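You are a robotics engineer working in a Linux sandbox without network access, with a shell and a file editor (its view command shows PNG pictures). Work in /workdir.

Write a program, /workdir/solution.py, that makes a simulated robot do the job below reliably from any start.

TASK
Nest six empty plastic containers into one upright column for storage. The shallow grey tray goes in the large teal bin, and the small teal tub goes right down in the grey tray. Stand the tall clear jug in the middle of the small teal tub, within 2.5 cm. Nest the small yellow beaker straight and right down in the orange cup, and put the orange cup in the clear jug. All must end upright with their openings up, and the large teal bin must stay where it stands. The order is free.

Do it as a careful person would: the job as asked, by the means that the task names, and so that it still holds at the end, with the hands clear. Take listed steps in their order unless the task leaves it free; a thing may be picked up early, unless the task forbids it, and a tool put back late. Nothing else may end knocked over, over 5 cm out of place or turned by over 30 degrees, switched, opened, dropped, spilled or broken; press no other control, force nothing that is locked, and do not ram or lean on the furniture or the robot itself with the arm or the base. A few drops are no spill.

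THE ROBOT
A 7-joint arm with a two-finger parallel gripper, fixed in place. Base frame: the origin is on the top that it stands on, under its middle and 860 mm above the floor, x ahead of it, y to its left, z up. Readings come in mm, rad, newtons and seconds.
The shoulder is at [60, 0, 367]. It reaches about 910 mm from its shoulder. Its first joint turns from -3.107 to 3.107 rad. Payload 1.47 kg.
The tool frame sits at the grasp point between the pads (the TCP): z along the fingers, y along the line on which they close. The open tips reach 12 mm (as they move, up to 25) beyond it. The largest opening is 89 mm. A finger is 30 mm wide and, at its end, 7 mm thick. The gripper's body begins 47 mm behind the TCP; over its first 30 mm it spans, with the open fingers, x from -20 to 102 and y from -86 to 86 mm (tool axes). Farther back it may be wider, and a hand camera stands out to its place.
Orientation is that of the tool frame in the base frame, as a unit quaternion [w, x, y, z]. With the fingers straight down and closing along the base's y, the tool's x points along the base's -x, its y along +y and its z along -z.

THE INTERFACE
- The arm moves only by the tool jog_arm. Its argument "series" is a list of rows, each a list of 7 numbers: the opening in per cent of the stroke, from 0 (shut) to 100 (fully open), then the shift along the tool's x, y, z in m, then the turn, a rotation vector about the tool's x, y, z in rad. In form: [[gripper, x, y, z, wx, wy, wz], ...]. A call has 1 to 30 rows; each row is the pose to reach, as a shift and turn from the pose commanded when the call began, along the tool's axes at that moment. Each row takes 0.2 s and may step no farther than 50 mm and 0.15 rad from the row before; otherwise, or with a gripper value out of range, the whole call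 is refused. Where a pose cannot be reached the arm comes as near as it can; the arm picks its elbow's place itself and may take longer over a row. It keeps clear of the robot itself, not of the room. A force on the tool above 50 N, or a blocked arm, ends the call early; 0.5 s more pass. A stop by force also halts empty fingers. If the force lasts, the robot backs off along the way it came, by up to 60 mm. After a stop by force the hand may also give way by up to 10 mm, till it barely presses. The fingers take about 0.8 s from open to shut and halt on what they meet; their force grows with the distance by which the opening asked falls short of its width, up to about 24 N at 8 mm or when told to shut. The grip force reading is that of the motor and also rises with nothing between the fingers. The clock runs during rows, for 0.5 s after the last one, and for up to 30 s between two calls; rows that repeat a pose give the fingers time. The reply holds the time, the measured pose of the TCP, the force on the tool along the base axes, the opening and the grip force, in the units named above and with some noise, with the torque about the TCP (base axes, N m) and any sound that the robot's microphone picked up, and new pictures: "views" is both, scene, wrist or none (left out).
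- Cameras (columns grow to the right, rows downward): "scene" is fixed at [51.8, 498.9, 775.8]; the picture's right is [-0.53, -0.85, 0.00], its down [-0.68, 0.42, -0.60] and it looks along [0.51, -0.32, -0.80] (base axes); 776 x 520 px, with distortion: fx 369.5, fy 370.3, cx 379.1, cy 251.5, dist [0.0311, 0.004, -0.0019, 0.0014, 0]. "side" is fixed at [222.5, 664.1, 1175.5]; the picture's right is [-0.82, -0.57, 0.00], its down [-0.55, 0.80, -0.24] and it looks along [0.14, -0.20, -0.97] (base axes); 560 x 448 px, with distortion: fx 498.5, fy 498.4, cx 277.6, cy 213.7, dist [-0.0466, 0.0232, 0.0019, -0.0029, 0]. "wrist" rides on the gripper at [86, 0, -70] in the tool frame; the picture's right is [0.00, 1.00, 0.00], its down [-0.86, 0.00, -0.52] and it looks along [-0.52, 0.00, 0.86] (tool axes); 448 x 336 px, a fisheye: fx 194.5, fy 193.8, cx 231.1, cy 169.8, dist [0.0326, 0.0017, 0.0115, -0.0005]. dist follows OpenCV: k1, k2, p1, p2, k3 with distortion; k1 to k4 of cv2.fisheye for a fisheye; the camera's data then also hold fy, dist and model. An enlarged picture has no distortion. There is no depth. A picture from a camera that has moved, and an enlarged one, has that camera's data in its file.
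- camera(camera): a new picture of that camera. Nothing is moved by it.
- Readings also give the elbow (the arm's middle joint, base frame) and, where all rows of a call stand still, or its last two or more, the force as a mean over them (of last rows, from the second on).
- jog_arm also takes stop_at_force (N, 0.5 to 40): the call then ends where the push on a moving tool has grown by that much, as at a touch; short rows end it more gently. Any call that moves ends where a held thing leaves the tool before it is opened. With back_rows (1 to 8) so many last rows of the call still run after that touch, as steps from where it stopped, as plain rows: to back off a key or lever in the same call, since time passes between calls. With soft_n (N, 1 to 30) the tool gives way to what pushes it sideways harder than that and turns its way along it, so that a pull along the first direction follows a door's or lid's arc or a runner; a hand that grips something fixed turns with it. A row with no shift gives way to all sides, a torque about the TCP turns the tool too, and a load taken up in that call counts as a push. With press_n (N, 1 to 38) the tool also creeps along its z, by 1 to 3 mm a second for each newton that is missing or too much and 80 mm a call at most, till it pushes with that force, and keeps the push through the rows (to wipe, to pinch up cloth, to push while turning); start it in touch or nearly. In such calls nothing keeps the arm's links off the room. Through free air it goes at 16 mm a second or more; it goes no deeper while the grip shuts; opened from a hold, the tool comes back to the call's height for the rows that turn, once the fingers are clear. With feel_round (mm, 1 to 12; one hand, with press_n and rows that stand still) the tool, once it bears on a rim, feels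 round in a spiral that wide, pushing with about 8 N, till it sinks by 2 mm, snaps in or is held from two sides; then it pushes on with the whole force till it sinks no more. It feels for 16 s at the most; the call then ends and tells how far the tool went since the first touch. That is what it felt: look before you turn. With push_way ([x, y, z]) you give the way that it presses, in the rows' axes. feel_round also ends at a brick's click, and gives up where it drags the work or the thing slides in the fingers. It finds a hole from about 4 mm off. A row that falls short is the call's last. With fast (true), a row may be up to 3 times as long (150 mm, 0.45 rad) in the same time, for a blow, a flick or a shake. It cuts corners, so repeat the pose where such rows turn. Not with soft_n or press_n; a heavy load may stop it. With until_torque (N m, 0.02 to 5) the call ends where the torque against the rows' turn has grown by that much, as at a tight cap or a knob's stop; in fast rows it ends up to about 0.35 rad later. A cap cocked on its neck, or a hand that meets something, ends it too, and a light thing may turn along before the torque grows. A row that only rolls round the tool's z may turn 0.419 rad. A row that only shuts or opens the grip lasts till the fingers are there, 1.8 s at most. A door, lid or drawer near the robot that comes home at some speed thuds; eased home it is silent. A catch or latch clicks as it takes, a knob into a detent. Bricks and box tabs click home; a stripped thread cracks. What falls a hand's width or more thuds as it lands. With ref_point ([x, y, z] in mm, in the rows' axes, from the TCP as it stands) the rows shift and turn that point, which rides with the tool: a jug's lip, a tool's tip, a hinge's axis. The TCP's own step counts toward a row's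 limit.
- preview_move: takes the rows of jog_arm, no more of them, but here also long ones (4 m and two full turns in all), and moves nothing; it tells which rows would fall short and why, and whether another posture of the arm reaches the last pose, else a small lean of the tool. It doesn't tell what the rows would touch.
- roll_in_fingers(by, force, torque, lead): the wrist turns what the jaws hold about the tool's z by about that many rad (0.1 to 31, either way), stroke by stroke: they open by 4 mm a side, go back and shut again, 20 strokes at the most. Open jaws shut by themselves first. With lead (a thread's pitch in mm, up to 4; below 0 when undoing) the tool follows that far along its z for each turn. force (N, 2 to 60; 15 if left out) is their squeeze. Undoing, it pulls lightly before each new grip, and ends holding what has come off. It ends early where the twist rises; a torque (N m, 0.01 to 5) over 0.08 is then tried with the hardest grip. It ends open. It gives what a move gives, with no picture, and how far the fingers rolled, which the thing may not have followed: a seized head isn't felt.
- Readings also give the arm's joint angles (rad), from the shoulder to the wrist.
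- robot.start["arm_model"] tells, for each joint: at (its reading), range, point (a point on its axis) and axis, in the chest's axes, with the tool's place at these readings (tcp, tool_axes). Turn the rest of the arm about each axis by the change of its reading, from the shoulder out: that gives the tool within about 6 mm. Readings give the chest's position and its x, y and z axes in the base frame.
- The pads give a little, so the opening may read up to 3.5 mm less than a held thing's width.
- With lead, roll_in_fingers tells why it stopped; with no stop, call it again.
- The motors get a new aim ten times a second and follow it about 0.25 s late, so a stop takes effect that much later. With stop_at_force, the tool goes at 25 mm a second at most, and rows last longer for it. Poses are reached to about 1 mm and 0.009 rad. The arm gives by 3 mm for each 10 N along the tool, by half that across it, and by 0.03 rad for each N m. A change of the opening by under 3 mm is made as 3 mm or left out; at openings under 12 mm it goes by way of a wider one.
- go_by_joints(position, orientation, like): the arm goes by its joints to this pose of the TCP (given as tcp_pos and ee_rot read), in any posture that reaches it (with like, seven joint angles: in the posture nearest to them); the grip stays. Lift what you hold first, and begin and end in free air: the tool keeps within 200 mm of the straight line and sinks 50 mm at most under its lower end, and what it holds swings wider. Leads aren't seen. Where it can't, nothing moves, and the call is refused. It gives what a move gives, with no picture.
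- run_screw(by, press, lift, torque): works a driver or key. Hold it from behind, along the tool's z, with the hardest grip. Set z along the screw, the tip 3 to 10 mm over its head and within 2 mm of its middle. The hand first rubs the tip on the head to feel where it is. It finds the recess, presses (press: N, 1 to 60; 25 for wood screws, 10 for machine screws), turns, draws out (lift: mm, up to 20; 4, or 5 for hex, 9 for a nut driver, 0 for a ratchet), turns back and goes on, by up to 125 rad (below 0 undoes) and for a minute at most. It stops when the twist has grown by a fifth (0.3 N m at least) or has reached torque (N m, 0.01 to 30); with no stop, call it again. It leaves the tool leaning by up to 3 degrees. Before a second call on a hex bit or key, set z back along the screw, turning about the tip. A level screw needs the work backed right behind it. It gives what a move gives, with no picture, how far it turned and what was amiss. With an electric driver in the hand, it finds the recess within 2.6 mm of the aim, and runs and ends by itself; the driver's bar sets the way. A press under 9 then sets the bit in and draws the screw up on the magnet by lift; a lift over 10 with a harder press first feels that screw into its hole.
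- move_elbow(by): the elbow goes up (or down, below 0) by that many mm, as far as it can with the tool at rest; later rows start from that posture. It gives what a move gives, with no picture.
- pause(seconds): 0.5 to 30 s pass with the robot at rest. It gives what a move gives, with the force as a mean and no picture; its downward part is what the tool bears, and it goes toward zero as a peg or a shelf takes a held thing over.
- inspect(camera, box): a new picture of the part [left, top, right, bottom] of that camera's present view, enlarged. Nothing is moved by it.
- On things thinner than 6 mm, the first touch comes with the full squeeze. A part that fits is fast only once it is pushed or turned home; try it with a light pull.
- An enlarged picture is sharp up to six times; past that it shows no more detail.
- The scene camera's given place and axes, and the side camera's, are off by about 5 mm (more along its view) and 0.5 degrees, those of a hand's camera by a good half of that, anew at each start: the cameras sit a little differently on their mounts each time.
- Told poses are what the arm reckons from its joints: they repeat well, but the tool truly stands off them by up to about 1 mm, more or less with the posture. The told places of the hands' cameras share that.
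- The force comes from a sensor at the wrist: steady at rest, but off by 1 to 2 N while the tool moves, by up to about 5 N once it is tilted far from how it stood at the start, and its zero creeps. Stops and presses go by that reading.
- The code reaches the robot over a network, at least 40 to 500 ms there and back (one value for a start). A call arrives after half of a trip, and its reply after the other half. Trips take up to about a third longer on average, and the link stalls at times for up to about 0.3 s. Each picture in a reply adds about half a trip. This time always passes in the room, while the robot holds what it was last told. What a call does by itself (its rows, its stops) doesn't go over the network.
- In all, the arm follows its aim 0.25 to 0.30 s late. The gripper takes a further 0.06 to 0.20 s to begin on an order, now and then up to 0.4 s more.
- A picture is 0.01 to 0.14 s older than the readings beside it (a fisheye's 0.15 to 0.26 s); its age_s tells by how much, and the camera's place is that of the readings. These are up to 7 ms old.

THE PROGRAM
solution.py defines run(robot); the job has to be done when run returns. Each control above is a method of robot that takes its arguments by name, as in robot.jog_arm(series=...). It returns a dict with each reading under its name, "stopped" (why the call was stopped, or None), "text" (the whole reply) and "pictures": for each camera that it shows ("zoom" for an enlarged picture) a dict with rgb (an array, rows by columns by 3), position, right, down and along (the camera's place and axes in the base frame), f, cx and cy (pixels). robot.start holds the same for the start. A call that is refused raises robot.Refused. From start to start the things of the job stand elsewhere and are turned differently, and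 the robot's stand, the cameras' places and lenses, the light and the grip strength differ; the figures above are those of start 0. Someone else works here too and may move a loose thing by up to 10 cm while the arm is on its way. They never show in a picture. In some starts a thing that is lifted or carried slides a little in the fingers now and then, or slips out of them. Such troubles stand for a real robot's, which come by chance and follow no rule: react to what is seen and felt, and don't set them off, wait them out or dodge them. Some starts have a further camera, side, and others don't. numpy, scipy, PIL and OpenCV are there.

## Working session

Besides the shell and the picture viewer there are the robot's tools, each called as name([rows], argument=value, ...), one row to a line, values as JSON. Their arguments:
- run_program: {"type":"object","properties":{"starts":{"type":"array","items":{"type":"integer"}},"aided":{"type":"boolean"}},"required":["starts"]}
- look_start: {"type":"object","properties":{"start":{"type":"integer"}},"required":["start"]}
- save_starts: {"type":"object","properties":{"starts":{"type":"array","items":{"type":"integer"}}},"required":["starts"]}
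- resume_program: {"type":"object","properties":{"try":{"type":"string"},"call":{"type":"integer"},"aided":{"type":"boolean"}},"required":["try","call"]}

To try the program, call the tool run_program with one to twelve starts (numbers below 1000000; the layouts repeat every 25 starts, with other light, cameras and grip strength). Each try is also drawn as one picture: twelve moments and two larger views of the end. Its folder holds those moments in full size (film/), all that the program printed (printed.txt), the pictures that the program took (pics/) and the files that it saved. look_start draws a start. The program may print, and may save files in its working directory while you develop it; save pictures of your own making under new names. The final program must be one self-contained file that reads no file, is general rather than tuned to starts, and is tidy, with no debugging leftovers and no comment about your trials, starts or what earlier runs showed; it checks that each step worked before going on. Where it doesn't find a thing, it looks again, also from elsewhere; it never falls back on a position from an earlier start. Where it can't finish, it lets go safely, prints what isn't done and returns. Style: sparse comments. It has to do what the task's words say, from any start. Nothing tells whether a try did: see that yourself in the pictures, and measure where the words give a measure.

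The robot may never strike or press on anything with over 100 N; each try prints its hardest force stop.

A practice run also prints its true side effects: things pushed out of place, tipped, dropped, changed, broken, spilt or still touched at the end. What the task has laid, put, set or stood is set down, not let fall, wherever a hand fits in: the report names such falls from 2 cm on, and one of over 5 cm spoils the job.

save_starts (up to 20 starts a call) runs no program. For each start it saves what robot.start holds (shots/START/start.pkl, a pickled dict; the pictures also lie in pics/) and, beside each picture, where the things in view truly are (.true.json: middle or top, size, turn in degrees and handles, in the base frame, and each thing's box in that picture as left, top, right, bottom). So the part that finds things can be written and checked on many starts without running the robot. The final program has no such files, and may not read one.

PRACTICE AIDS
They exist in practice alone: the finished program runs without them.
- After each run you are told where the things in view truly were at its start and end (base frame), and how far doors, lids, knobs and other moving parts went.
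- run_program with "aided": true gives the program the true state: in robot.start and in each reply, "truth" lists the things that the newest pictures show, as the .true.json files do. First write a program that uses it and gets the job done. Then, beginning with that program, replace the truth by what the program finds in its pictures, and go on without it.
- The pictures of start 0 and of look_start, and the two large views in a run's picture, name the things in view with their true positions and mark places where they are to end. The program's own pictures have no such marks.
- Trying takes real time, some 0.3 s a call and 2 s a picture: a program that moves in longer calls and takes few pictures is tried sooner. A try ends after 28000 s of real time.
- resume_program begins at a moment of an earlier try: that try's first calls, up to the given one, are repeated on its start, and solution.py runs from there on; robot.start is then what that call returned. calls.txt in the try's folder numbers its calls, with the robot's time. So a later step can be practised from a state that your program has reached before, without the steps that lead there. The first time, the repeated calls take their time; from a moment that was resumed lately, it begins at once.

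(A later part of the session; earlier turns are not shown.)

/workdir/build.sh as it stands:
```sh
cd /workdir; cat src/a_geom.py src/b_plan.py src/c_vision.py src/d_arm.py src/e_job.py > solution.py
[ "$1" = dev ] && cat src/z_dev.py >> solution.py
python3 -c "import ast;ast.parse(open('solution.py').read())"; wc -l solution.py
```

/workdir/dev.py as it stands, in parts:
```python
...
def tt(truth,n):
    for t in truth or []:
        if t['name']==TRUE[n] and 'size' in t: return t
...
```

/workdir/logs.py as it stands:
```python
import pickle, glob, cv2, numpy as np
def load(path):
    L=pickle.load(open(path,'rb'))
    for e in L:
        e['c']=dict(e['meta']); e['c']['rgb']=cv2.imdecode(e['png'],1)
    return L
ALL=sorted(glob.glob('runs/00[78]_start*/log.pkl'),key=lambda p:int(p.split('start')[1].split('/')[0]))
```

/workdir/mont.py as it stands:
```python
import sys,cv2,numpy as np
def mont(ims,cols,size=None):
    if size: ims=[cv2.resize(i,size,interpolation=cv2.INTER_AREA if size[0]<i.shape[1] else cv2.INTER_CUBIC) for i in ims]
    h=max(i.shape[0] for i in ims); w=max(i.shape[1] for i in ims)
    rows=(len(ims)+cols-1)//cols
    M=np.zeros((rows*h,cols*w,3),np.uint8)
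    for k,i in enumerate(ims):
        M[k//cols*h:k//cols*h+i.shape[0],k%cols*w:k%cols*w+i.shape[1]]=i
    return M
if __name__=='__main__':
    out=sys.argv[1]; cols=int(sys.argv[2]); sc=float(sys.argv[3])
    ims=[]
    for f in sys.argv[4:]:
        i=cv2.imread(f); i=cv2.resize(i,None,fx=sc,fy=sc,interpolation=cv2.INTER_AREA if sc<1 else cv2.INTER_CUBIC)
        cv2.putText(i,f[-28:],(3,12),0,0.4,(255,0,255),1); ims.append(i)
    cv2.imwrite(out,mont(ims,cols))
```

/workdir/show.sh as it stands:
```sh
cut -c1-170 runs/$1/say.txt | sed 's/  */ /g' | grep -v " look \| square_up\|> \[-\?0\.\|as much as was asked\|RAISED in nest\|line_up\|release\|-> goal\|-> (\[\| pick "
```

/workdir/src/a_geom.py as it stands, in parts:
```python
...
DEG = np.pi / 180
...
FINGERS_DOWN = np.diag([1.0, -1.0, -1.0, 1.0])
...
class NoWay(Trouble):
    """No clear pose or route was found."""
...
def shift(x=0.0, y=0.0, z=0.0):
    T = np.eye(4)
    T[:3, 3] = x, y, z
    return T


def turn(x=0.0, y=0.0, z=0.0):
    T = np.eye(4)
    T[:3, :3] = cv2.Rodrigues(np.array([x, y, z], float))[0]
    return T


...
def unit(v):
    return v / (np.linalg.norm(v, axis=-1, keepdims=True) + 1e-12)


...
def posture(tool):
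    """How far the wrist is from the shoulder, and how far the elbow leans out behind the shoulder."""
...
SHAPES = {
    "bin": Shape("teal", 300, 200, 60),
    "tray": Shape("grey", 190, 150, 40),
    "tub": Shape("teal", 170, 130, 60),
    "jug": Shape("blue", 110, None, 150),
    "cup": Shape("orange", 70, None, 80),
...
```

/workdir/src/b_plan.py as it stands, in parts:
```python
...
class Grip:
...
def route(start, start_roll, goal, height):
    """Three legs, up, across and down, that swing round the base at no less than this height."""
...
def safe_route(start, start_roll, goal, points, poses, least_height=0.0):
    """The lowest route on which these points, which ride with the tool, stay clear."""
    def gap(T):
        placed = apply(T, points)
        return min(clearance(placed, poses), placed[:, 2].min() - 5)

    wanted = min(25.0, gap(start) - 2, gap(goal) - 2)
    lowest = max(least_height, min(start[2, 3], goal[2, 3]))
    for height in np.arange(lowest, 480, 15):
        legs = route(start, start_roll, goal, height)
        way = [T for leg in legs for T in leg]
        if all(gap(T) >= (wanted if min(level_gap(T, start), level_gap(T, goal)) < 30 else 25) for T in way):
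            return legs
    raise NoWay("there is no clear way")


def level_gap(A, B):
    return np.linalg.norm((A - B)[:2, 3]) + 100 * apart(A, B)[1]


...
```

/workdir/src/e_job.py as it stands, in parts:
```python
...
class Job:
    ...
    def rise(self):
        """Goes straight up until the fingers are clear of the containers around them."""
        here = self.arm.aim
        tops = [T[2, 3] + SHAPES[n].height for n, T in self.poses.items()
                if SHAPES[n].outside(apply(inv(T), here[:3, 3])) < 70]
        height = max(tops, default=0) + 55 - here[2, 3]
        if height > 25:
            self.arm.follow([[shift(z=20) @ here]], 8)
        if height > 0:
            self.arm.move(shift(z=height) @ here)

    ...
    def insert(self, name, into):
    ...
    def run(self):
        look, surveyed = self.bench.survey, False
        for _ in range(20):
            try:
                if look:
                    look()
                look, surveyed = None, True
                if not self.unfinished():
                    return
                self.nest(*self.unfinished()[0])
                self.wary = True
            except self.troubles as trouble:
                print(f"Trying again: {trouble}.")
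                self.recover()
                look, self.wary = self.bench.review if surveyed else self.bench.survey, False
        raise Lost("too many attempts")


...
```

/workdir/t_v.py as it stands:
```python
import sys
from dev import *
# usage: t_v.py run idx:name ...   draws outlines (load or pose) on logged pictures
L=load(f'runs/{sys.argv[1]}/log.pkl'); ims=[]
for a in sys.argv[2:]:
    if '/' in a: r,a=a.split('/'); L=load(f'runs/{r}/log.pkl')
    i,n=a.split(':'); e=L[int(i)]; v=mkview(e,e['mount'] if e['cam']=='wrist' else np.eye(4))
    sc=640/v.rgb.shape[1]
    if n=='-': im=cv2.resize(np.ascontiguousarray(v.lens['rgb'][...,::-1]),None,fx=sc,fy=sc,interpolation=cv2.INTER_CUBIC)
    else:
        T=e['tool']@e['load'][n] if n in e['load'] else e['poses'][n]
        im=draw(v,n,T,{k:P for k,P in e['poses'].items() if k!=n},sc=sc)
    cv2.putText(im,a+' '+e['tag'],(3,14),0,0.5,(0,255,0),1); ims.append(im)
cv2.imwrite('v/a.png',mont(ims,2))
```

```bash
cd /workdir && python3 - <<'EOF'
s=open('src/b_plan.py').read()
i=s.index('    wanted = min(25.0, gap(start)'); j=s.index('    raise NoWay("there is no clear way")')
s=s[:i]+'''    at_ends = min(gap(start), gap(goal)) - 2
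    lowest = max(least_height, min(start[2, 3], goal[2, 3]))
    for margin, height in product((25, 10, 2), np.arange(lowest, max(480, lowest + 1), 15)):
        legs = route(start, start_roll, goal, height)
        if all(gap(T) >= (min(margin, at_ends) if min(level_gap(T, start), level_gap(T, goal)) < 30 else margin)
               for leg in legs for T in leg):
            return legs
'''+s[j:]
open('src/b_plan.py','w').write(s)
s=open('src/e_job.py').read()
s=s.replace("here[:3, 3])) < 70]","here[:3, 3])) < 100]")
s=s.replace("for _ in range(20):","for _ in range(30):")
open('src/e_job.py','w').write(s)
EOF
sh build.sh dev
```

```text
1362 solution.py
```

run_program(starts=[36,45,57,61,66,72,64,56,67,73,74,70], aided=true)

```text
start 36: the program ran to its end; ended at 266 s after 132 calls; force stops 0; side effects: none; picture: runs/019_start36/film.png
truly, at the start (base frame, mm): lotion tray middle [542.0, -618.0, 20.0], turned 1.0 degrees; room caddy middle [636.0, -354.0, 30.0], turned 135.0 degrees; capsule tub middle [373.0, -441.0, 30.0], turned -54.0 degrees; litre jug middle [402.0, -252.0, 75.0], turned -57.0 degrees; small beaker middle [202.0, -134.0, 35.0], turned 43.0 degrees; measuring cup middle [173.0, -320.0, 40.0], turned 3.0 degrees
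truly, at the end (base frame, mm): lotion tray middle [636.0, -352.0, 24.0], turned -45.0 degrees; room caddy middle [636.0, -354.0, 30.0], turned 135.0 degrees; capsule tub middle [635.0, -351.0, 38.0], turned -45.0 degrees; litre jug middle [633.0, -352.0, 87.0], turned -55.0 degrees; small beaker middle [635.0, -343.0, 55.0], turned 43.0 degrees; measuring cup middle [635.0, -343.0, 56.0], turned 42.0 degrees; open wax tin middle [502.0, -177.0, 7.0], turned 135.0 degrees; hand towel middle [841.0, -175.0, 3.0], its own corners [[1098.0, -220.0, 3.0], [789.0, 66.0, 3.0], [593.0, -129.0, 3.0], [902.0, -416.0, 3.0]], 100% lying open; table scale tare button middle [579.0, 35.0, 19.0], slid to -0.0 (shut 0.0, open 2.0); face cloth middle [365.0, -43.0, 3.0], its own corners [[508.0, -31.0, 3.0], [358.0, 98.0, 3.0], [228.0, -53.0, 3.0], [378.0, -181.0, 3.0]], 100% lying open
truly, parts that move: table scale tare button slides from 0 (shut) to 2 (open) mm: -0 at the start, -0 to -0 on the way, -0 at the end

start 45: the program ran to its end; ended at 274 s after 160 calls; force stops 0; side effects: none; picture: runs/019_start45/film.png
truly, at the start (base frame, mm): lotion tray middle [896.0, -64.0, 20.0], turned 121.0 degrees; room caddy middle [750.0, 200.0, 30.0], turned 180.0 degrees; capsule tub middle [642.0, -24.0, 30.0], turned -154.0 degrees; litre jug middle [470.0, 60.0, 75.0], turned 180.0 degrees; small beaker middle [251.0, 1.0, 35.0], turned -73.0 degrees; measuring cup middle [449.0, -51.0, 40.0], turned -75.0 degrees
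truly, at the end (base frame, mm): lotion tray middle [736.0, 200.0, 24.0], turned -180.0 degrees; room caddy middle [750.0, 200.0, 30.0], turned 180.0 degrees; capsule tub middle [737.0, 201.0, 38.0], turned 180.0 degrees; litre jug middle [737.0, 198.0, 87.0], turned 165.0 degrees; small beaker middle [736.0, 191.0, 55.0], turned -110.0 degrees; measuring cup middle [735.0, 192.0, 56.0], turned -75.0 degrees; open wax tin middle [530.0, 230.0, 7.0], turned 180.0 degrees; hand towel middle [769.0, 470.0, 3.0], its own corners [[982.0, 620.0, 3.0], [561.0, 604.0, 3.0], [561.0, 328.0, 3.0], [982.0, 344.0, 3.0]], 100% lying open; face cloth middle [338.0, 227.0, 3.0], its own corners [[431.0, 337.0, 3.0], [234.0, 322.0, 3.0], [248.0, 124.0, 3.0], [445.0, 139.0, 3.0]], 100% lying open; table scale tare button middle [435.0, 434.0, 19.0], slid to -0.0 (shut 0.0, open 2.0)
truly, parts that move: table scale tare button slides from 0 (shut) to 2 (open) mm: -0 at the start, -0 to -0 on the way, -0 at the end
Trying again: the tub is not below the fingers.

start 57: the program ran to its end; ended at 917 s after 614 calls; force stops 0; side effects: none; picture: runs/019_start57/film.png
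truly, at the start (base frame, mm): lotion tray middle [587.0, -655.0, 20.0], turned -43.0 degrees; room caddy middle [636.0, -354.0, 30.0], turned 135.0 degrees; capsule tub middle [421.0, -484.0, 30.0], turned 25.0 degrees; litre jug middle [271.0, -214.0, 75.0], turned 173.0 degrees; small beaker middle [113.0, -180.0, 35.0], turned 175.0 degrees; measuring cup middle [156.0, -303.0, 40.0], turned 111.0 degrees; face cloth middle [365.0, -43.0, 3.0], its own corners [[508.0, -31.0, 3.0], [358.0, 98.0, 3.0], [228.0, -53.0, 3.0], [378.0, -181.0, 3.0]], 100% lying open; open wax tin middle [502.0, -177.0, 7.0], turned 135.0 degrees; table scale tare button middle [579.0, 35.0, 19.0], slid to -0.0 (shut 0.0, open 2.0); snap stud middle [341.0, 159.0, 7.0], turned -42.0 degrees
truly, at the end (base frame, mm): lotion tray middle [587.0, -655.0, 20.0], turned -43.0 degrees; room caddy middle [636.0, -354.0, 30.0], turned 135.0 degrees; capsule tub middle [421.0, -484.0, 30.0], turned 25.0 degrees; litre jug middle [271.0, -214.0, 75.0], turned 173.0 degrees; small beaker middle [198.0, -159.0, 35.0], turned 177.0 degrees; measuring cup middle [156.0, -303.0, 40.0], turned 111.0 degrees; face cloth middle [365.0, -43.0, 3.0], its own corners [[508.0, -31.0, 3.0], [358.0, 98.0, 3.0], [228.0, -53.0, 3.0], [378.0, -181.0, 3.0]], 100% lying open; open wax tin middle [502.0, -177.0, 7.0], turned 135.0 degrees; duster middle [96.0, 170.0, 1.0], its own corners [[223.0, 155.0, 1.0], [114.0, 294.0, 1.0], [-27.0, 185.0, 1.0], [83.0, 46.0, 1.0]], 100% lying open; snap stud middle [341.0, 159.0, 7.0], turned -42.0 degrees; snap stud middle [319.0, 180.0, 7.0], turned -43.0 degrees; snap stud middle [300.0, 199.0, 7.0], turned -41.0 degrees; stud tray middle [332.0, 191.0, 8.0], turned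 -45.0 degrees; snap stud middle [364.0, 182.0, 7.0], turned -41.0 degrees; snap stud middle [344.0, 200.0, 7.0], turned -45.0 degrees; snap stud middle [324.0, 223.0, 7.0], turned -44.0 degrees
truly, parts that move: table scale tare button slides from 0 (shut) to 2 (open) mm: -0 at the start, -0 to -0 on the way, -0 at the end
Trying again: the hand does not get to the beaker.
Trying again: the hand does not get to the beaker.
Trying again: the hand does not get to the beaker.
Trying again: the beaker is not below the fingers.
Trying again: the beaker is not below the fingers.
Trying again: the beaker is not below the fingers.
Trying again: the beaker is not below the fingers.
Trying again: the beaker is not below the fingers.
Trying again: the beaker is not below the fingers.
Trying again: the beaker is not below the fingers.
Trying again: the hand does not get to the beaker.
Trying again: the hand does not get to the beaker.
Trying again: the beaker is not below the fingers.
Trying again: the beaker is not below the fingers.
Trying again: the hand does not get to the beaker.
Trying again: the hand does not get to the beaker.
Trying again: the hand does not get to the beaker.
Trying again: the hand does not get to the beaker.
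Trying again: the beaker is not below the fingers.
Trying again: the hand does not get to the beaker.
Trying again: the hand does not get to the beaker.
Trying again: the beaker is not below the fingers.
Trying again: the hand does not get to the beaker.
Trying again: the hand does not get to the beaker.
Trying again: the beaker is not below the fingers.
Trying again: the hand does not get to the beaker.
Trying again: the hand does not get to the beaker.
Trying again: the beaker is not below the fingers.
Trying again: the hand does not get to the beaker.
Trying again: the hand does not get to the beaker.
Stopped: too many attempts.
Not done: the beaker is not seated in the cup.
Not done: the cup is not seated in the jug.
Not done: the tray is not seated in the bin.
Not done: the tub is not seated in the tray.
Not done: the jug is not seated in the tub.

start 61: the program ran to its end; ended at 457 s after 256 calls; force stops 0; side effects: none; picture: runs/019_start61/film.png
truly, at the start (base frame, mm): lotion tray middle [542.0, -618.0, 20.0], turned 1.0 degrees; room caddy middle [636.0, -354.0, 30.0], turned 135.0 degrees; capsule tub middle [373.0, -441.0, 30.0], turned -54.0 degrees; litre jug middle [402.0, -252.0, 75.0], turned -57.0 degrees; small beaker middle [202.0, -134.0, 35.0], turned 43.0 degrees; measuring cup middle [173.0, -320.0, 40.0], turned 4.0 degrees
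truly, at the end (base frame, mm): lotion tray middle [635.0, -353.0, 24.0], turned -44.0 degrees; room caddy middle [638.0, -352.0, 30.0], turned 135.0 degrees; capsule tub middle [634.0, -353.0, 38.0], turned -44.0 degrees; litre jug middle [636.0, -349.0, 87.0], turned -55.0 degrees; small beaker middle [639.0, -338.0, 55.0], turned 49.0 degrees; measuring cup middle [639.0, -338.0, 56.0], turned 41.0 degrees; open wax tin middle [502.0, -177.0, 7.0], turned 135.0 degrees; hand towel middle [841.0, -175.0, 3.0], its own corners [[1098.0, -220.0, 3.0], [789.0, 66.0, 3.0], [593.0, -129.0, 3.0], [902.0, -416.0, 3.0]], 100% lying open; table scale tare button middle [579.0, 35.0, 19.0], slid to -0.0 (shut 0.0, open 2.0); face cloth middle [365.0, -43.0, 3.0], its own corners [[508.0, -31.0, 3.0], [358.0, 98.0, 3.0], [228.0, -53.0, 3.0], [378.0, -181.0, 3.0]], 100% lying open
truly, parts that move: table scale tare button slides from 0 (shut) to 2 (open) mm: -0 at the start, -0 to -0 on the way, -0 at the end
Trying again: the load slipped out of the fingers.
Trying again: the load slipped out of the fingers.
Trying again: the tray does not stay in line with the bin.
Trying again: the cup is not below the fingers.

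start 66: the program ran to its end; ended at 287 s after 161 calls; force stops 0; side effects: none; picture: runs/019_start66/film.png
truly, at the start (base frame, mm): lotion tray middle [559.0, -648.0, 20.0], turned -133.0 degrees; room caddy middle [641.0, -388.0, 30.0], turned -37.0 degrees; capsule tub middle [371.0, -484.0, 30.0], turned -37.0 degrees; litre jug middle [339.0, -255.0, 75.0], turned 135.0 degrees; small beaker middle [93.0, -198.0, 35.0], turned -129.0 degrees; measuring cup middle [236.0, -387.0, 40.0], turned 171.0 degrees
truly, at the end (base frame, mm): lotion tray middle [629.0, -371.0, 24.0], turned -37.0 degrees; room caddy middle [641.0, -388.0, 30.0], turned -37.0 degrees; capsule tub middle [630.0, -371.0, 38.0], turned -37.0 degrees; litre jug middle [631.0, -367.0, 87.0], turned 151.0 degrees; small beaker middle [630.0, -374.0, 55.0], turned -67.0 degrees; measuring cup middle [630.0, -374.0, 56.0], turned -138.0 degrees; open wax tin middle [502.0, -177.0, 7.0], turned 135.0 degrees; hand towel middle [841.0, -175.0, 3.0], its own corners [[1098.0, -220.0, 3.0], [789.0, 66.0, 3.0], [593.0, -129.0, 3.0], [902.0, -416.0, 3.0]], 100% lying open
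truly, parts that move: table scale tare button slides from 0 (shut) to 2 (open) mm: -0 at the start, -0 to -0 on the way, -0 at the end
Trying again: the tray is not below the fingers.

start 72: the program ran to its end; ended at 243 s after 134 calls; force stops 0; side effects: none; picture: runs/019_start72/film.png
truly, at the start (base frame, mm): lotion tray middle [567.0, -622.0, 20.0], turned -57.0 degrees; room caddy middle [636.0, -354.0, 30.0], turned 135.0 degrees; capsule tub middle [412.0, -484.0, 30.0], turned -124.0 degrees; litre jug middle [352.0, -280.0, 75.0], turned -34.0 degrees; small beaker middle [148.0, -170.0, 35.0], turned -83.0 degrees; measuring cup middle [213.0, -343.0, 40.0], turned 8.0 degrees
truly, at the end (base frame, mm): lotion tray middle [638.0, -356.0, 24.0], turned -45.0 degrees; room caddy middle [636.0, -354.0, 30.0], turned 135.0 degrees; capsule tub middle [639.0, -358.0, 38.0], turned -46.0 degrees; litre jug middle [637.0, -361.0, 87.0], turned -33.0 degrees; small beaker middle [628.0, -368.0, 55.0], turned -51.0 degrees; measuring cup middle [628.0, -368.0, 56.0], turned 40.0 degrees; open wax tin middle [502.0, -177.0, 7.0], turned 135.0 degrees; hand towel middle [841.0, -175.0, 3.0], its own corners [[1098.0, -220.0, 3.0], [789.0, 66.0, 3.0], [593.0, -129.0, 3.0], [902.0, -416.0, 3.0]], 100% lying open; table scale tare button middle [579.0, 35.0, 19.0], slid to -0.0 (shut 0.0, open 2.0); face cloth middle [365.0, -43.0, 3.0], its own corners [[508.0, -31.0, 3.0], [358.0, 98.0, 3.0], [228.0, -53.0, 3.0], [378.0, -181.0, 3.0]], 100% lying open
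truly, parts that move: table scale tare button slides from 0 (shut) to 2 (open) mm: -0 at the start, -0 to -0 on the way, -0 at the end

start 64: the program ran to its end; ended at 371 s after 174 calls; force stops 0; side effects: none; picture: runs/019_start64/film.png
truly, at the start (base frame, mm): lotion tray middle [905.0, -61.0, 20.0], turned -48.0 degrees; room caddy middle [700.0, 200.0, 30.0], turned -180.0 degrees; capsule tub middle [572.0, -86.0, 30.0], turned -87.0 degrees; litre jug middle [420.0, 60.0, 75.0], turned -180.0 degrees; small beaker middle [271.0, 39.0, 35.0], turned -172.0 degrees; measuring cup middle [412.0, -122.0, 40.0], turned -177.0 degrees
truly, at the end (base frame, mm): lotion tray middle [710.0, 200.0, 24.0], turned 0.0 degrees; room caddy middle [700.0, 200.0, 30.0], turned 180.0 degrees; capsule tub middle [711.0, 201.0, 38.0], turned 0.0 degrees; litre jug middle [711.0, 204.0, 87.0], turned -153.0 degrees; small beaker middle [705.0, 212.0, 55.0], turned -176.0 degrees; measuring cup middle [705.0, 212.0, 56.0], turned -120.0 degrees; open wax tin middle [480.0, 230.0, 7.0], turned -180.0 degrees; hand towel middle [719.0, 471.0, 3.0], its own corners [[932.0, 621.0, 3.0], [511.0, 604.0, 3.0], [511.0, 328.0, 3.0], [932.0, 344.0, 3.0]], 100% lying open
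truly, parts that move: table scale tare button slides from 0 (shut) to 2 (open) mm: -0 at the start, -0 to -0 on the way, -0 at the end
Trying again: the tray is not below the fingers.

start 56: the program ran to its end; ended at 278 s after 160 calls; force stops 0; side effects: none; picture: runs/019_start56/film.png
truly, at the start (base frame, mm): lotion tray middle [907.0, -74.0, 20.0], turned 81.0 degrees; room caddy middle [764.0, 193.0, 30.0], turned 7.0 degrees; capsule tub middle [591.0, -75.0, 30.0], turned -73.0 degrees; litre jug middle [374.0, 28.0, 75.0], turned 98.0 degrees; small beaker middle [187.0, -28.0, 35.0], turned -16.0 degrees; measuring cup middle [289.0, -100.0, 40.0], turned -178.0 degrees
truly, at the end (base frame, mm): lotion tray middle [726.0, 182.0, 24.0], turned 7.0 degrees; room caddy middle [764.0, 193.0, 30.0], turned 7.0 degrees; capsule tub middle [727.0, 182.0, 38.0], turned 7.0 degrees; litre jug middle [725.0, 185.0, 87.0], turned 116.0 degrees; small beaker middle [730.0, 181.0, 55.0], turned 19.0 degrees; measuring cup middle [729.0, 181.0, 56.0], turned -125.0 degrees; open wax tin middle [480.0, 230.0, 7.0], turned 180.0 degrees; hand towel middle [719.0, 470.0, 3.0], its own corners [[932.0, 620.0, 3.0], [511.0, 604.0, 3.0], [511.0, 328.0, 3.0], [932.0, 344.0, 3.0]], 100% lying open
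truly, parts that move: table scale tare button slides from 0 (shut) to 2 (open) mm: -0 at the start, -0 to -0 on the way, -0 at the end
Trying again: the tray is not below the fingers.

start 67: the program ran to its end; ended at 1056 s after 462 calls; force stops 0; side effects: none; picture: runs/019_start67/film.png
truly, at the start (base frame, mm): lotion tray middle [641.0, 624.0, 20.0], turned 55.0 degrees; room caddy middle [389.0, 672.0, 30.0], turned -135.0 degrees; capsule tub middle [478.0, 460.0, 30.0], turned -44.0 degrees; litre jug middle [290.0, 375.0, 75.0], turned -135.0 degrees; small beaker middle [248.0, 169.0, 35.0], turned 151.0 degrees; measuring cup middle [367.0, 264.0, 40.0], turned -52.0 degrees
truly, at the end (base frame, mm): lotion tray middle [721.0, 663.0, 20.0], turned 55.0 degrees; room caddy middle [389.0, 672.0, 30.0], turned -135.0 degrees; capsule tub middle [478.0, 460.0, 30.0], turned -44.0 degrees; litre jug middle [290.0, 375.0, 75.0], turned -135.0 degrees; small beaker middle [298.0, 373.0, 43.0], turned -156.0 degrees; measuring cup middle [297.0, 373.0, 44.0], turned -13.0 degrees
truly, parts that move: table scale tare button slides from 0 (shut) to 2 (open) mm: -0 at the start, -0 to -0 on the way, -0 at the end
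Trying again: the tray is not below the fingers.
Trying again: there is no way to grip the tray.
Trying again: there is no way to grip the tray.
Trying again: there is no way to grip the tray.
Trying again: there is no way to grip the tray.
Trying again: there is no way to grip the tray.
Trying again: there is no way to grip the tray.
Trying again: there is no way to grip the tray.
Trying again: there is no way to grip the tray.
Trying again: there is no way to grip the tray.
Trying again: there is no way to grip the tray.
Trying again: there is no way to grip the tray.
Trying again: there is no way to grip the tray.
Trying again: there is no way to grip the tray.
Trying again: there is no way to grip the tray.
Trying again: there is no way to grip the tray.
Trying again: there is no way to grip the tray.
Trying again: there is no way to grip the tray.
Trying again: there is no way to grip the tray.
Trying again: there is no way to grip the tray.
Trying again: there is no way to grip the tray.
Trying again: there is no way to grip the tray.
Trying again: there is no way to grip the tray.
Trying again: there is no way to grip the tray.
Trying again: there is no way to grip the tray.
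Trying again: there is no way to grip the tray.
Trying again: there is no way to grip the tray.
Trying again: there is no way to grip the tray.
Stopped: too many attempts.
Not done: the tray is not seated in the bin.
Not done: the tub is not seated in the tray.
Not done: the jug is not seated in the tub.

start 73: the program ran to its end; ended at 321 s after 163 calls; force stops 0; side effects: none; picture: runs/019_start73/film.png
truly, at the start (base frame, mm): lotion tray middle [806.0, -6.0, 20.0], turned -176.0 degrees; room caddy middle [700.0, 200.0, 30.0], turned 180.0 degrees; capsule tub middle [580.0, -84.0, 30.0], turned 98.0 degrees; litre jug middle [420.0, 60.0, 75.0], turned 180.0 degrees; small beaker middle [240.0, -50.0, 35.0], turned -40.0 degrees; measuring cup middle [442.0, -100.0, 40.0], turned -116.0 degrees
truly, at the end (base frame, mm): lotion tray middle [704.0, 199.0, 24.0], turned 180.0 degrees; room caddy middle [700.0, 200.0, 30.0], turned 180.0 degrees; capsule tub middle [705.0, 199.0, 38.0], turned 180.0 degrees; litre jug middle [705.0, 203.0, 87.0], turned -167.0 degrees; small beaker middle [705.0, 215.0, 55.0], turned -1.0 degrees; measuring cup middle [705.0, 214.0, 56.0], turned -75.0 degrees; open wax tin middle [480.0, 230.0, 7.0], turned 180.0 degrees; hand towel middle [719.0, 470.0, 3.0], its own corners [[932.0, 620.0, 3.0], [511.0, 604.0, 3.0], [511.0, 328.0, 3.0], [932.0, 344.0, 3.0]], 100% lying open; table scale tare button middle [385.0, 434.0, 19.0], slid to -0.0 (shut 0.0, open 2.0)
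truly, parts that move: table scale tare button slides from 0 (shut) to 2 (open) mm: -0 at the start, -0 to -0 on the way, -0 at the end
Trying again: the tray is not below the fingers.

start 74: the program ran to its end; ended at 268 s after 149 calls; force stops 0; side effects: none; picture: runs/019_start74/film.png
truly, at the start (base frame, mm): lotion tray middle [923.0, -37.0, 20.0], turned 53.0 degrees; room caddy middle [750.0, 200.0, 30.0], turned 180.0 degrees; capsule tub middle [637.0, -75.0, 30.0], turned 83.0 degrees; litre jug middle [470.0, 60.0, 75.0], turned 180.0 degrees; small beaker middle [305.0, -7.0, 35.0], turned 151.0 degrees; measuring cup middle [491.0, -102.0, 40.0], turned -5.0 degrees; face cloth middle [338.0, 227.0, 3.0], its own corners [[431.0, 337.0, 3.0], [234.0, 322.0, 3.0], [248.0, 124.0, 3.0], [445.0, 139.0, 3.0]], 100% lying open; open wax tin middle [530.0, 230.0, 7.0], turned 180.0 degrees; table scale tare button middle [435.0, 434.0, 19.0], slid to -0.0 (shut 0.0, open 2.0)
truly, at the end (base frame, mm): lotion tray middle [742.0, 201.0, 24.0], turned 0.0 degrees; room caddy middle [750.0, 200.0, 30.0], turned 180.0 degrees; capsule tub middle [744.0, 200.0, 38.0], turned 180.0 degrees; litre jug middle [743.0, 204.0, 87.0], turned -148.0 degrees; small beaker middle [735.0, 213.0, 55.0], turned -167.0 degrees; measuring cup middle [735.0, 213.0, 56.0], turned 52.0 degrees; open wax tin middle [530.0, 230.0, 7.0], turned 180.0 degrees; hand towel middle [769.0, 470.0, 3.0], its own corners [[982.0, 620.0, 3.0], [561.0, 604.0, 3.0], [561.0, 328.0, 3.0], [982.0, 344.0, 3.0]], 100% lying open; table scale tare button middle [435.0, 434.0, 19.0], slid to -0.0 (shut 0.0, open 2.0); face cloth middle [338.0, 227.0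, 3.0], its own corners [[431.0, 337.0, 3.0], [234.0, 322.0, 3.0], [248.0, 124.0, 3.0], [445.0, 139.0, 3.0]], 100% lying open
truly, parts that move: table scale tare button slides from 0 (shut) to 2 (open) mm: -0 at the start, -0 to -0 on the way, -0 at the end

start 70: the program ran to its end; ended at 376 s after 183 calls; force stops 0; side effects: none; picture: runs/019_start70/film.png
truly, at the start (base frame, mm): lotion tray middle [896.0, -64.0, 20.0], turned 121.0 degrees; room caddy middle [750.0, 200.0, 30.0], turned -180.0 degrees; capsule tub middle [642.0, -24.0, 30.0], turned -154.0 degrees; litre jug middle [470.0, 60.0, 75.0], turned -180.0 degrees; small beaker middle [251.0, 1.0, 35.0], turned -73.0 degrees; measuring cup middle [449.0, -51.0, 40.0], turned -75.0 degrees
truly, at the end (base frame, mm): lotion tray middle [731.0, 199.0, 24.0], turned -180.0 degrees; room caddy middle [750.0, 200.0, 30.0], turned -180.0 degrees; capsule tub middle [731.0, 198.0, 38.0], turned -179.0 degrees; litre jug middle [726.0, 203.0, 87.0], turned -129.0 degrees; small beaker middle [735.0, 195.0, 55.0], turned -69.0 degrees; measuring cup middle [735.0, 195.0, 56.0], turned -11.0 degrees; open wax tin middle [530.0, 230.0, 7.0], turned -180.0 degrees; face cloth middle [338.0, 228.0, 3.0], its own corners [[431.0, 337.0, 3.0], [234.0, 322.0, 3.0], [248.0, 124.0, 3.0], [445.0, 139.0, 3.0]], 100% lying open; hand towel middle [769.0, 471.0, 3.0], its own corners [[982.0, 621.0, 3.0], [561.0, 604.0, 3.0], [561.0, 328.0, 3.0], [982.0, 344.0, 3.0]], 100% lying open; table scale tare button middle [435.0, 434.0, 19.0], slid to -0.0 (shut 0.0, open 2.0)
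truly, parts that move: table scale tare button slides from 0 (shut) to 2 (open) mm: -0 at the start, -0 to -0 on the way, -0 at the end
Trying again: the beaker is not below the fingers.
Trying again: there is no way to grip the beaker.
```

```bash
cd /workdir; sh show.sh 019_start57 | grep -v "recover\|review\|nest beaker\|hover beaker$" | head -60
```

```text
 0 find
 28 calibrate
 39 -> (array([-0.6, -2.5, 2.8]), array([0., 0., 0.]))
 47 RAISED in hover Trouble('the hand does not get to the beaker')
 48 -> [-1. -0.7 -0.3 2.9 -0.2 1.2 0.2]
 71 RAISED in hover Trouble('the hand does not get to the beaker')
 72 -> [-1. -0.7 -0.3 2.9 -0.2 1.2 0.2]
 96 RAISED in hover Trouble('the hand does not get to the beaker')
 97 -> [-1. -0.7 -0.3 2.9 -0.2 1.3 0.1]
 122 fit #39 hover beaker s0.05 n175 [ 5.6 -10.6 0. 0. 0. -0. ] [ 118. -189.4 34.5] y-0 t0.0 TRUE [198.0, -159.0, 35.0] y177 t0
 122 RAISED in hover Trouble('the beaker is not below the fingers')
 129 -> [-1.2 -0.4 -0. 2.1 -0. 1.4 0. ]
 146 find ['beaker']
 152 -> [-1.2 -0.4 -0. 2.1 -0. 1.4 0. ]
 166 fit #53 hover beaker s0.00 n0 [0. 0. 0. 0. 0. 0.] [ 196.9 -158.3 35. ] y-0 t0.0 TRUE [198.0, -159.0, 35.0] y177 t0
 166 RAISED in hover Trouble('the beaker is not below the fingers')
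 198 fit #62 hover beaker s0.00 n0 [0. 0. 0. 0. 0. 0.] [ 197.1 -158.6 35.3] y-0 t0.0 TRUE [198.0, -159.0, 35.0] y177 t0
 198 RAISED in hover Trouble('the beaker is not below the fingers')
 232 fit #71 hover beaker s0.00 n0 [0. 0. 0. 0. 0. 0.] [ 196.8 -158.3 35.1] y-0 t0.0 TRUE [198.0, -159.0, 35.0] y177 t0
 232 RAISED in hover Trouble('the beaker is not below the fingers')
 264 fit #80 hover beaker s0.00 n0 [0. 0. 0. 0. 0. 0.] [ 196.9 -158.4 35.4] y-0 t0.0 TRUE [198.0, -159.0, 35.0] y177 t0
 264 RAISED in hover Trouble('the beaker is not below the fingers')
 297 fit #89 hover beaker s0.00 n0 [0. 0. 0. 0. 0. 0.] [ 196.7 -158.3 35.3] y-0 t0.0 TRUE [198.0, -159.0, 35.0] y177 t0
 297 RAISED in hover Trouble('the beaker is not below the fingers')
 329 fit #98 hover beaker s0.00 n0 [0. 0. 0. 0. 0. 0.] [ 197.4 -158.5 35.3] y-0 t0.0 TRUE [198.0, -159.0, 35.0] y177 t0
 329 RAISED in hover Trouble('the beaker is not below the fingers')
 359 RAISED in hover Trouble('the hand does not get to the beaker')
 387 RAISED in hover Trouble('the hand does not get to the beaker')
 418 fit #123 hover beaker s0.00 n0 [0. 0. 0. 0. 0. 0.] [ 196.9 -158.3 35.2] y-0 t0.0 TRUE [198.0, -159.0, 35.0] y177 t0
 418 RAISED in hover Trouble('the beaker is not below the fingers')
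 450 fit #132 hover beaker s0.00 n0 [0. 0. 0. 0. 0. 0.] [ 197.1 -158.3 35.1] y-0 t0.0 TRUE [198.0, -159.0, 35.0] y177 t0
 450 RAISED in hover Trouble('the beaker is not below the fingers')
 480 RAISED in hover Trouble('the hand does not get to the beaker')
 508 RAISED in hover Trouble('the hand does not get to the beaker')
 535 RAISED in hover Trouble('the hand does not get to the beaker')
 563 RAISED in hover Trouble('the hand does not get to the beaker')
 594 fit #173 hover beaker s0.00 n0 [0. 0. 0. 0. 0. 0.] [ 196.9 -158.4 35.2] y-0 t0.0 TRUE [198.0, -159.0, 35.0] y177 t0
 594 RAISED in hover Trouble('the beaker is not below the fingers')
 623 RAISED in hover Trouble('the hand does not get to the beaker')
 651 RAISED in hover Trouble('the hand does not get to the beaker')
 682 fit #198 hover beaker s0.00 n0 [0. 0. 0. 0. 0. 0.] [ 197. -158.4 35.3] y-0 t0.0 TRUE [198.0, -159.0, 35.0] y177 t0
 682 RAISED in hover Trouble('the beaker is not below the fingers')
 712 RAISED in hover Trouble('the hand does not get to the beaker')
 740 RAISED in hover Trouble('the hand does not get to the beaker')
 771 fit #223 hover beaker s0.00 n0 [0. 0. 0. 0. 0. 0.] [ 196.8 -158. 35.4] y-0 t0.0 TRUE [198.0, -159.0, 35.0] y177 t0
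 771 RAISED in hover Trouble('the beaker is not below the fingers')
 798 RAISED in hover Trouble('the hand does not get to the beaker')
 827 RAISED in hover Trouble('the hand does not get to the beaker')
 859 fit #248 hover beaker s0.00 n0 [0. 0. 0. 0. 0. 0.] [ 196.8 -158.3 35.2] y-0 t0.0 TRUE [198.0, -159.0, 35.0] y177 t0
 859 RAISED in hover Trouble('the beaker is not below the fingers')
 888 RAISED in hover Trouble('the hand does not get to the beaker')
 917 RAISED in hover Trouble('the hand does not get to the beaker')
 917 END cpu 69 [('beaker', 'cup'), ('cup', 'jug'), ('tray', 'bin'), ('tub', 'tray'), ('jug', 'tub')] {'bin': '[ 6.359e+02 -3.541e+02 5.000e-01] y135 t0.0', 'tray': '[ 5
```

```bash
cd /workdir && sh show.sh 019_start61 | sed -n '/nest tray/,$p' | grep -v "shows\|watch_target" | head -60; echo; sh show.sh 019_start70 | head -24;  grep "look beaker" runs/019_start70/say.txt | sed 's/  */ /g' | cut -c1-140 | head -30 | awk '$6>"s0.5"'
```

```text
 123 nest tray bin
 129 hover tray
 134 fit #27 hover tray s0.92 n287 [ 0.6 -1.1 -0.1 0. 0. -0.4] [ 541.9 -617. 20.2] y2 t0.0 TRUE [542.0, -618.0, 20.0] y1 t0
 134 -> grip cost 1.0 roll -31 slant 14/14 wd 610 hold [-94. 6. 37.]
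 142 -> (2.8, [-0.1, -0.3, -2.5])
 142 fit #28 watch_load tray s0.90 n257 [ 0.3 -0.2 2.9 0.6 -1.9 -0.3] [ 542. -617.3 42.8] y2 t0.9 TRUE [542.0, -618.0, 44.0] y1 t1
 142 stop: stopped in row 12: the held thing left the tool; the commanded pose is now the measured on [530.4, -464.5, 138.0] [-0.4, -0.6, -0.3] 0.0 
 146 recover
 147 review
 163 find ['tray']
 178 nest tray bin
 185 hover tray
 191 fit #40 hover tray s0.86 n298 [ 0.3 1.4 1.5 -0. -0. -0.5] [ 565.9 -563.3 22.2] y-37 t0.0 TRUE [565.0, -566.0, 20.0] y-37 t0
 191 -> grip cost 1.3 roll 105 slant 7/7 wd 608 hold [-94. -18. 37.]
 199 -> (2.8, [-0.1, 0.3, -1.9])
 199 fit #41 watch_load tray s0.74 n230 [ 0.9 -0.3 2.3 -0.1 -4.6 -0.2] [ 565.6 -562.3 43.4] y-36 t2.3 TRUE [565.0, -565.0, 43.0] y-37 t1
 199 stop: stopped in row 7: the held thing left the tool; the commanded pose is now the measured one [490.5, -504.2, 139.8] [0.3, -0.1, -0.1] 0.0 
 202 recover
 203 review
 225 nest tray bin
 232 hover tray
 239 fit #49 hover tray s0.75 n334 [ 0.4 1.2 1.2 -0. -0. -0.5] [ 565.4 -563.7 22.1] y-36 t0.0 TRUE [565.0, -566.0, 20.0] y-37 t0
 239 -> grip cost 1.3 roll 105 slant 7/7 wd 608 hold [-94. -18. 37.]
 246 -> (2.8, [0.5, 0.1, -1.8])
 246 fit #50 watch_load tray s0.79 n228 [ 0.4 -0.5 2.3 -0.1 -4.1 0. ] [ 564.9 -563.5 44. ] y-37 t2.1 TRUE [564.0, -566.0, 44.0] y-37 t1
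 252 fit #51 watch_load tray s0.44 n220 [ 9.9 -0.4 0.3 -0. 3.8 -0.4] [ 642. -342.5 97.3] y-44 t2.1 TRUE [634.0, -353.0, 95.0] y-44 t3
 252 fit #51 watch_load tray s0.46 n222 [-0.3 -0.4 -2.3 0.9 5.7 -0.4] [ 634.9 -349.7 97.9] y-44 t3.1 TRUE [634.0, -353.0, 95.0] y-44 t3
 254 fit #52 watch_load tray s0.54 n231 [-8.9 0.1 -1.3 0.5 -5.3 0.2] [ 628.6 -358. 93.7] y-44 t2.3 TRUE [627.0, -362.0, 93.0] y-44 t1
 256 fit #53 watch_load tray s0.40 n218 [ 9. 0.1 0.4 0. 5.6 -0.2] [ 642.1 -344. 97.7] y-44 t2.7 TRUE [634.0, -355.0, 95.0] y-44 t3
 256 fit #53 watch_load tray s0.47 n222 [-1.2 0.1 -1.6 0.6 7.7 -0.2] [ 635.1 -351. 97.9] y-44 t3.8 TRUE [634.0, -355.0, 95.0] y-44 t3
 258 fit #54 watch_load tray s0.38 n216 [-1. -0.1 -0.2 0.3 1.6 -0.2] [ 634.6 -351.6 95.2] y-44 t0.7 TRUE [627.0, -362.0, 93.0] y-45 t0
 258 fit #54 watch_load tray s0.58 n228 [-9.3 -0.2 -1.3 0.5 -3.2 0.2] [ 628. -358.3 94. ] y-44 t1.6 TRUE [627.0, -362.0, 93.0] y-45 t0
 260 fit #55 watch_load tray s0.42 n223 [10.5 0.1 0.2 0.3 0.1 -0.2] [ 643. -343.6 95.9] y-44 t0.2 TRUE [634.0, -355.0, 94.0] y-44 t2
 260 fit #55 watch_load tray s0.47 n224 [-0.8 -0. -1.4 0.3 4.1 -0.1] [ 635.3 -351.3 96.5] y-44 t1.9 TRUE [634.0, -355.0, 94.0] y-44 t2
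 262 fit #56 watch_load tray s0.62 n232 [-9.8 0.1 -0.1 -0.3 -2.6 0.2] [ 627.8 -358.6 92.8] y-44 t1.3 TRUE [627.0, -362.0, 92.0] y-44 t2
 262 recover
 276 review
 296 nest tray bin
 303 hover tray
 309 fit #63 hover tray s0.69 n318 [ 0.9 -0. -0.1 0. 0. -0.5] [ 564.6 -563.9 20.6] y-36 t0.0 TRUE [564.0, -565.0, 20.0] y-36 t0
 309 -> grip cost 2.3 roll -74 slant 7/7 wd 612 hold [-94. -33. 37.]
 317 -> (2.8, [0.7, 0.2, -1.6])
 317 fit #64 watch_load tray s0.59 n234 [-1.2 0.5 0.6 -0.8 -1.3 0.7] [ 564.9 -562.9 45.4] y-36 t0.7 TRUE [564.0, -565.0, 45.0] y-36 t0
 322 fit #65 watch_load tray s0.75 n235 [ 0.7 -0.3 -0.2 -0.5 -0.1 -0.5] [ 635.1 -351.3 93.9] y-44 t0.0 TRUE [635.0, -354.0, 94.0] y-44 t1
 340 nest tub tray
 345 hover tub
 350 fit #69 hover tub s0.90 n280 [-0.8 -0.5 -0.6 0. -0. 0.1] [ 373.4 -439.3 29.8] y126 t0.0 TRUE [373.0, -441.0, 30.0] y-54 t0
 350 -> grip cost 0.0 roll 7 slant 0/0 wd 471 hold [ 0. 64. 64.]
 358 -> (2.8, [0.1, -0.3, -1.3])
 358 fit #70 watch_load tub s0.73 n220 [ 0.1 -0.1 0.1 -0.5 -0.3 -0.5] [ 373.3 -438.7 54.6] y127 t0.4 TRUE [372.0, -440.0, 55.0] y-54 t0
 363 fit #71 watch_load tub s0.83 n219 [ 0.1 -0.2 4. -0.2 -0.1 -0. ] [ 634.2 -351.5 99.6] y136 t0.2 TRUE [634.0, -352.0, 99.0] y-44 t0
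 365 fit #72 watch_load tub s0.83 n218 [ 0. 0.1 0.2 -0.2 0.1 0.1] [ 634. -351.4 103.7] y136 t0.3 TRUE [634.0, -352.0, 103.0] y-44 t0
 381 nest jug tub
 386 hover jug
 389 fit #76 hover jug s0.80 n234 [ 0.9 -0.1 0.7 -0. 0. 0. ] [ 402.6 -251.6 75.4] y0 t0.0 TRUE [402.0, -252.0, 75.0] y-57 t0
 389 -> grip cost 0.0 roll -1 slant 3/3 wd 348 hold [ 0. -52. 142.]
 397 -> (6.8, [0.0, -0.2, -2.0])
 397 fit #77 watch_load jug s0.39 n155 [-0.3 0.4 0.9 -0.9 -1. -0. ] [ 400.2 -252.1 100.4] y150 t1.5 TRUE [402.0, -251.0, 100.0] y-56 t0
 397 fit #77 watch_load jug s0.39 n155 [-0.3 0.4 0.9 -0.9 -1. -0. ] [ 400.2 -252.1 100.4] y150 t1.5 TRUE [402.0, -251.0, 100.0] y-56 t0
 402 fit #78 watch_load jug s0.36 n155 [-0.4 0.6 1.7 -0.5 0.5 -0. ] [ 633.6 -352.5 156.4] y151 t0.8 TRUE [636.0, -351.0, 157.0] y-55 t1

 0 find
 11 -> [ 0.1 -0.4 -0. 2.1 -0. 1.4 0. ]
 38 calibrate
 53 -> (array([-1.3, 1.9, 6.1]), array([0., 0., 0.]))
 53 nest beaker cup
 61 hover beaker
 64 fit #15 hover beaker s0.05 n175 [-0.3 0.3 -0. 0. -0. -0. ] [250. 1.2 35.4] y-0 t0.0 TRUE [188.0, 51.0, 35.0] y-72 t0
 64 RAISED in hover Trouble('the beaker is not below the fingers')
 64 recover
 67 review
 73 -> [ 0. -0.4 0. 2.1 0. 1.4 0. ]
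 95 find ['beaker']
 111 nest beaker cup
 118 hover beaker
 122 fit #29 hover beaker s0.88 n177 [ 1. 0.4 0.6 -0. -0. -0. ] [187.8 51.7 35.6] y-0 t0.0 TRUE [188.0, 51.0, 35.0] y-72 t0
 122 -> grip cost 6.9 roll -7 slant 21/21 wd 165 hold [ 7. 0. 79.]
 131 -> (59.5, [-0.2, -0.4, -0.6])
 131 fit #30 watch_load beaker s0.80 n112 [ 0.7 -0.6 -0.2 0.1 -0.1 0.3] [188.3 52.6 61. ] y15 t0.2 TRUE [188.0, 52.0, 60.0] y-72 t0
 138 fit #31 watch_load beaker s0.67 n112 [-1. 0.2 1.1 -0.1 0.6 -0. ] [448.6 -51.6 127.1] y-45 t1.1 TRUE [448.0, -51.0, 127.0] y-131 t0
 138 fit #31 watch_target cup s0.88 n127 [-0.2 1. 0. -0. -0. 0. ] [448.9 -50.6 40. ] y0 t0.0 TRUE [449.0, -51.0, 40.0] y-75 t0
 155 fit #32 shows beaker s0.95 n75 [-0.2 0.6 -1.5 0. 0. 0. ] [448.7 -50.8 36.8] y-45 t0.0 TRUE [449.0, -50.0, 39.0] y-132 t0
 155 nest cup jug
 162 fit #34 shows beaker s0.95 n75 [-0. 0. -0. 0. -0. -0.] [448.8 -50.8 37. ] y-45 t0.0 TRUE [449.0, -50.0, 39.0] y-132 t0
 162 hover cup
 38 fit #9 look beaker s0.96 n169 [-4.8 -5.9 2.2 0. -0. 0. ] [2.562e+02 1.000e-01 3.720e+01] y0 t0.0 TRUE [251.0, 1.0, 35.0] y-73 t0
 61 fit #14 look beaker s0.97 n167 [-6. 0.9 0.4 -0. -0. 0. ] [250.2 1. 35.4] y0 t0.0 TRUE [251.0, 1.0, 35.0] y-73 t0
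 111 fit #26 look beaker s0.97 n173 [-11.1 -6. 0. 0. -0. -0. ] [186.9 51. 35. ] y-0 t0.0 TRUE [188.0, 51.0, 35.0] y-72 t0
 118 fit #28 look beaker s0.97 n173 [-0.2 0.2 0. 0. -0. 0. ] [186.8 51.2 35. ] y-0 t0.0 TRUE [188.0, 51.0, 35.0] y-72 t0
 360 fit #63 look beaker s0.95 n75 [-0. 0.2 0.3 0. 0. -0. ] [735. 194. 52.6] y-164 t0.0 TRUE [735.0, 195.0, 55.0] y-69 t0
```

```bash
cd /workdir && cat > t_moves.py <<'EOF'
from dev import *
for d in sorted(glob.glob('runs/0[01][0-9]_start*')):
    try: L=pickle.load(open(d+'/log.pkl','rb'))
    except Exception: continue
    first={}; held=set(); out=''
    for e in L:
        if not isinstance(e,dict) or 'truth' not in e: continue
        held|=set(e.get('load') or {})
        for n in SHAPES:
            t=tt(e['truth'],n)
            if not t or n in held or t['centre'][2]>SHAPES[n].height/2+1 or t['tilt']>3: continue
            p=np.array(t['centre'][:2])
            if n in first and np.linalg.norm(p-first[n][0])>15:
                q,y=first[n]; rad=unit(q-[60,0]); dv=p-q
                out+=' | %s r%.0f>%.0f d%.0f dir%.0f dyaw%.0f'%(n,np.linalg.norm(q-[60,0]),np.linalg.norm(p-[60,0]),np.linalg.norm(dv),np.degrees(np.arctan2(rad[0]*dv[1]-rad[1]*dv[0],rad@dv)),t['yaw']-y)
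            first[n]=(p,t['yaw'])
    if out: print(d[5:],out)
EOF
python3 t_moves.py 2>&1 | tail -40
python3 - <<'EOF'
import sys; sys.path.insert(0,'/workdir')
import os; os.chdir('/workdir')
from dev import *
for tilt in (0,20,30,40,45,50,57,65,75):
    r=500
    while posture(shift(60+r,0,28)@turn(y=-tilt*DEG)@FINGERS_DOWN@shift(z=-23.5))[0]<632: r+=1
    print(tilt,'tip r',r)
EOF
```

```text
008_start10  | tray r840>866 d43 dir55 dyaw0
008_start2  | beaker r322>235 d92 dir-164 dyaw1
008_start4  | tray r837>887 d55 dir24 dyaw0
008_start8  | tub r598>663 d72 dir-28 dyaw1
009_start4  | tub r614>619 d30 dir82 dyaw0
010_start0  | tub r598>656 d61 dir-17 dyaw0
011_start34  | tray r856>782 d75 dir175 dyaw-1
011_start35  | beaker r175>248 d85 dir37 dyaw-1
011_start39  | beaker r215>161 d57 dir-164 dyaw0
015_start45  | tub r582>646 d70 dir-27 dyaw1
015_start49  | tub r582>633 d54 dir20 dyaw0
017_start14  | tray r848>719 d135 dir164 dyaw35
019_start45  | tub r582>651 d73 dir-22 dyaw0 | tub r651>668 d17 dir-19 dyaw0
019_start56  | tray r850>895 d51 dir30 dyaw-1
019_start57  | beaker r188>211 d88 dir87 dyaw2
019_start64  | tray r847>883 d56 dir51 dyaw0
019_start66  | tray r818>889 d84 dir34 dyaw0
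019_start67  | tray r853>936 d89 dir-21 dyaw0
019_start70  | beaker r191>138 d80 dir141 dyaw1
019_start73  | tray r746>802 d59 dir-18 dyaw-1
0 tip r 705
20 tip r 787
30 tip r 817
40 tip r 838
45 tip r 845
50 tip r 848
57 tip r 847
65 tip r 837
75 tip r 843
```

```bash
cd /workdir && python3 t_v.py 019_start57 53:beaker 019_start61/51:tray 019_start61/52:tray 019_start61/77:jug; sed -n 14,40p runs/019_start57/calls.txt | tr '\n' ';'; grep -n "RAISED\|stop" runs/019_start57/say.txt | head -5
```

```text
14 23.4 s jog_arm;15 23.4 s inspect;16 25.6 s jog_arm;17 25.6 s inspect;18 27.5 s jog_arm;19 27.6 s inspect;20 29.5 s jog_arm;21 29.5 s inspect;22 33.2 s jog_arm;23 33.3 s inspect;24 39.4 s jog_arm;25 39.4 s inspect;26 43.1 s jog_arm;27 43.2 s inspect;28 45.1 s jog_arm;29 45.2 s inspect;30 46.8 s jog_arm;31 48.1 s jog_arm;32 52.2 s jog_arm;33 52.2 s inspect;34 55.2 s jog_arm;35 55.2 s inspect;36 57.8 s jog_arm;37 57.9 s inspect;38 61.7 s jog_arm;39 61.8 s inspect;40 63.9 s jog_arm;19:  47   RAISED in hover Trouble('the hand does not get to the beaker')
20:  47   RAISED in nest Trouble('the hand does not get to the beaker')
35:  71   RAISED in hover Trouble('the hand does not get to the beaker')
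36:  71   RAISED in nest Trouble('the hand does not get to the beaker')
51:  96   RAISED in hover Trouble('the hand does not get to the beaker')
```

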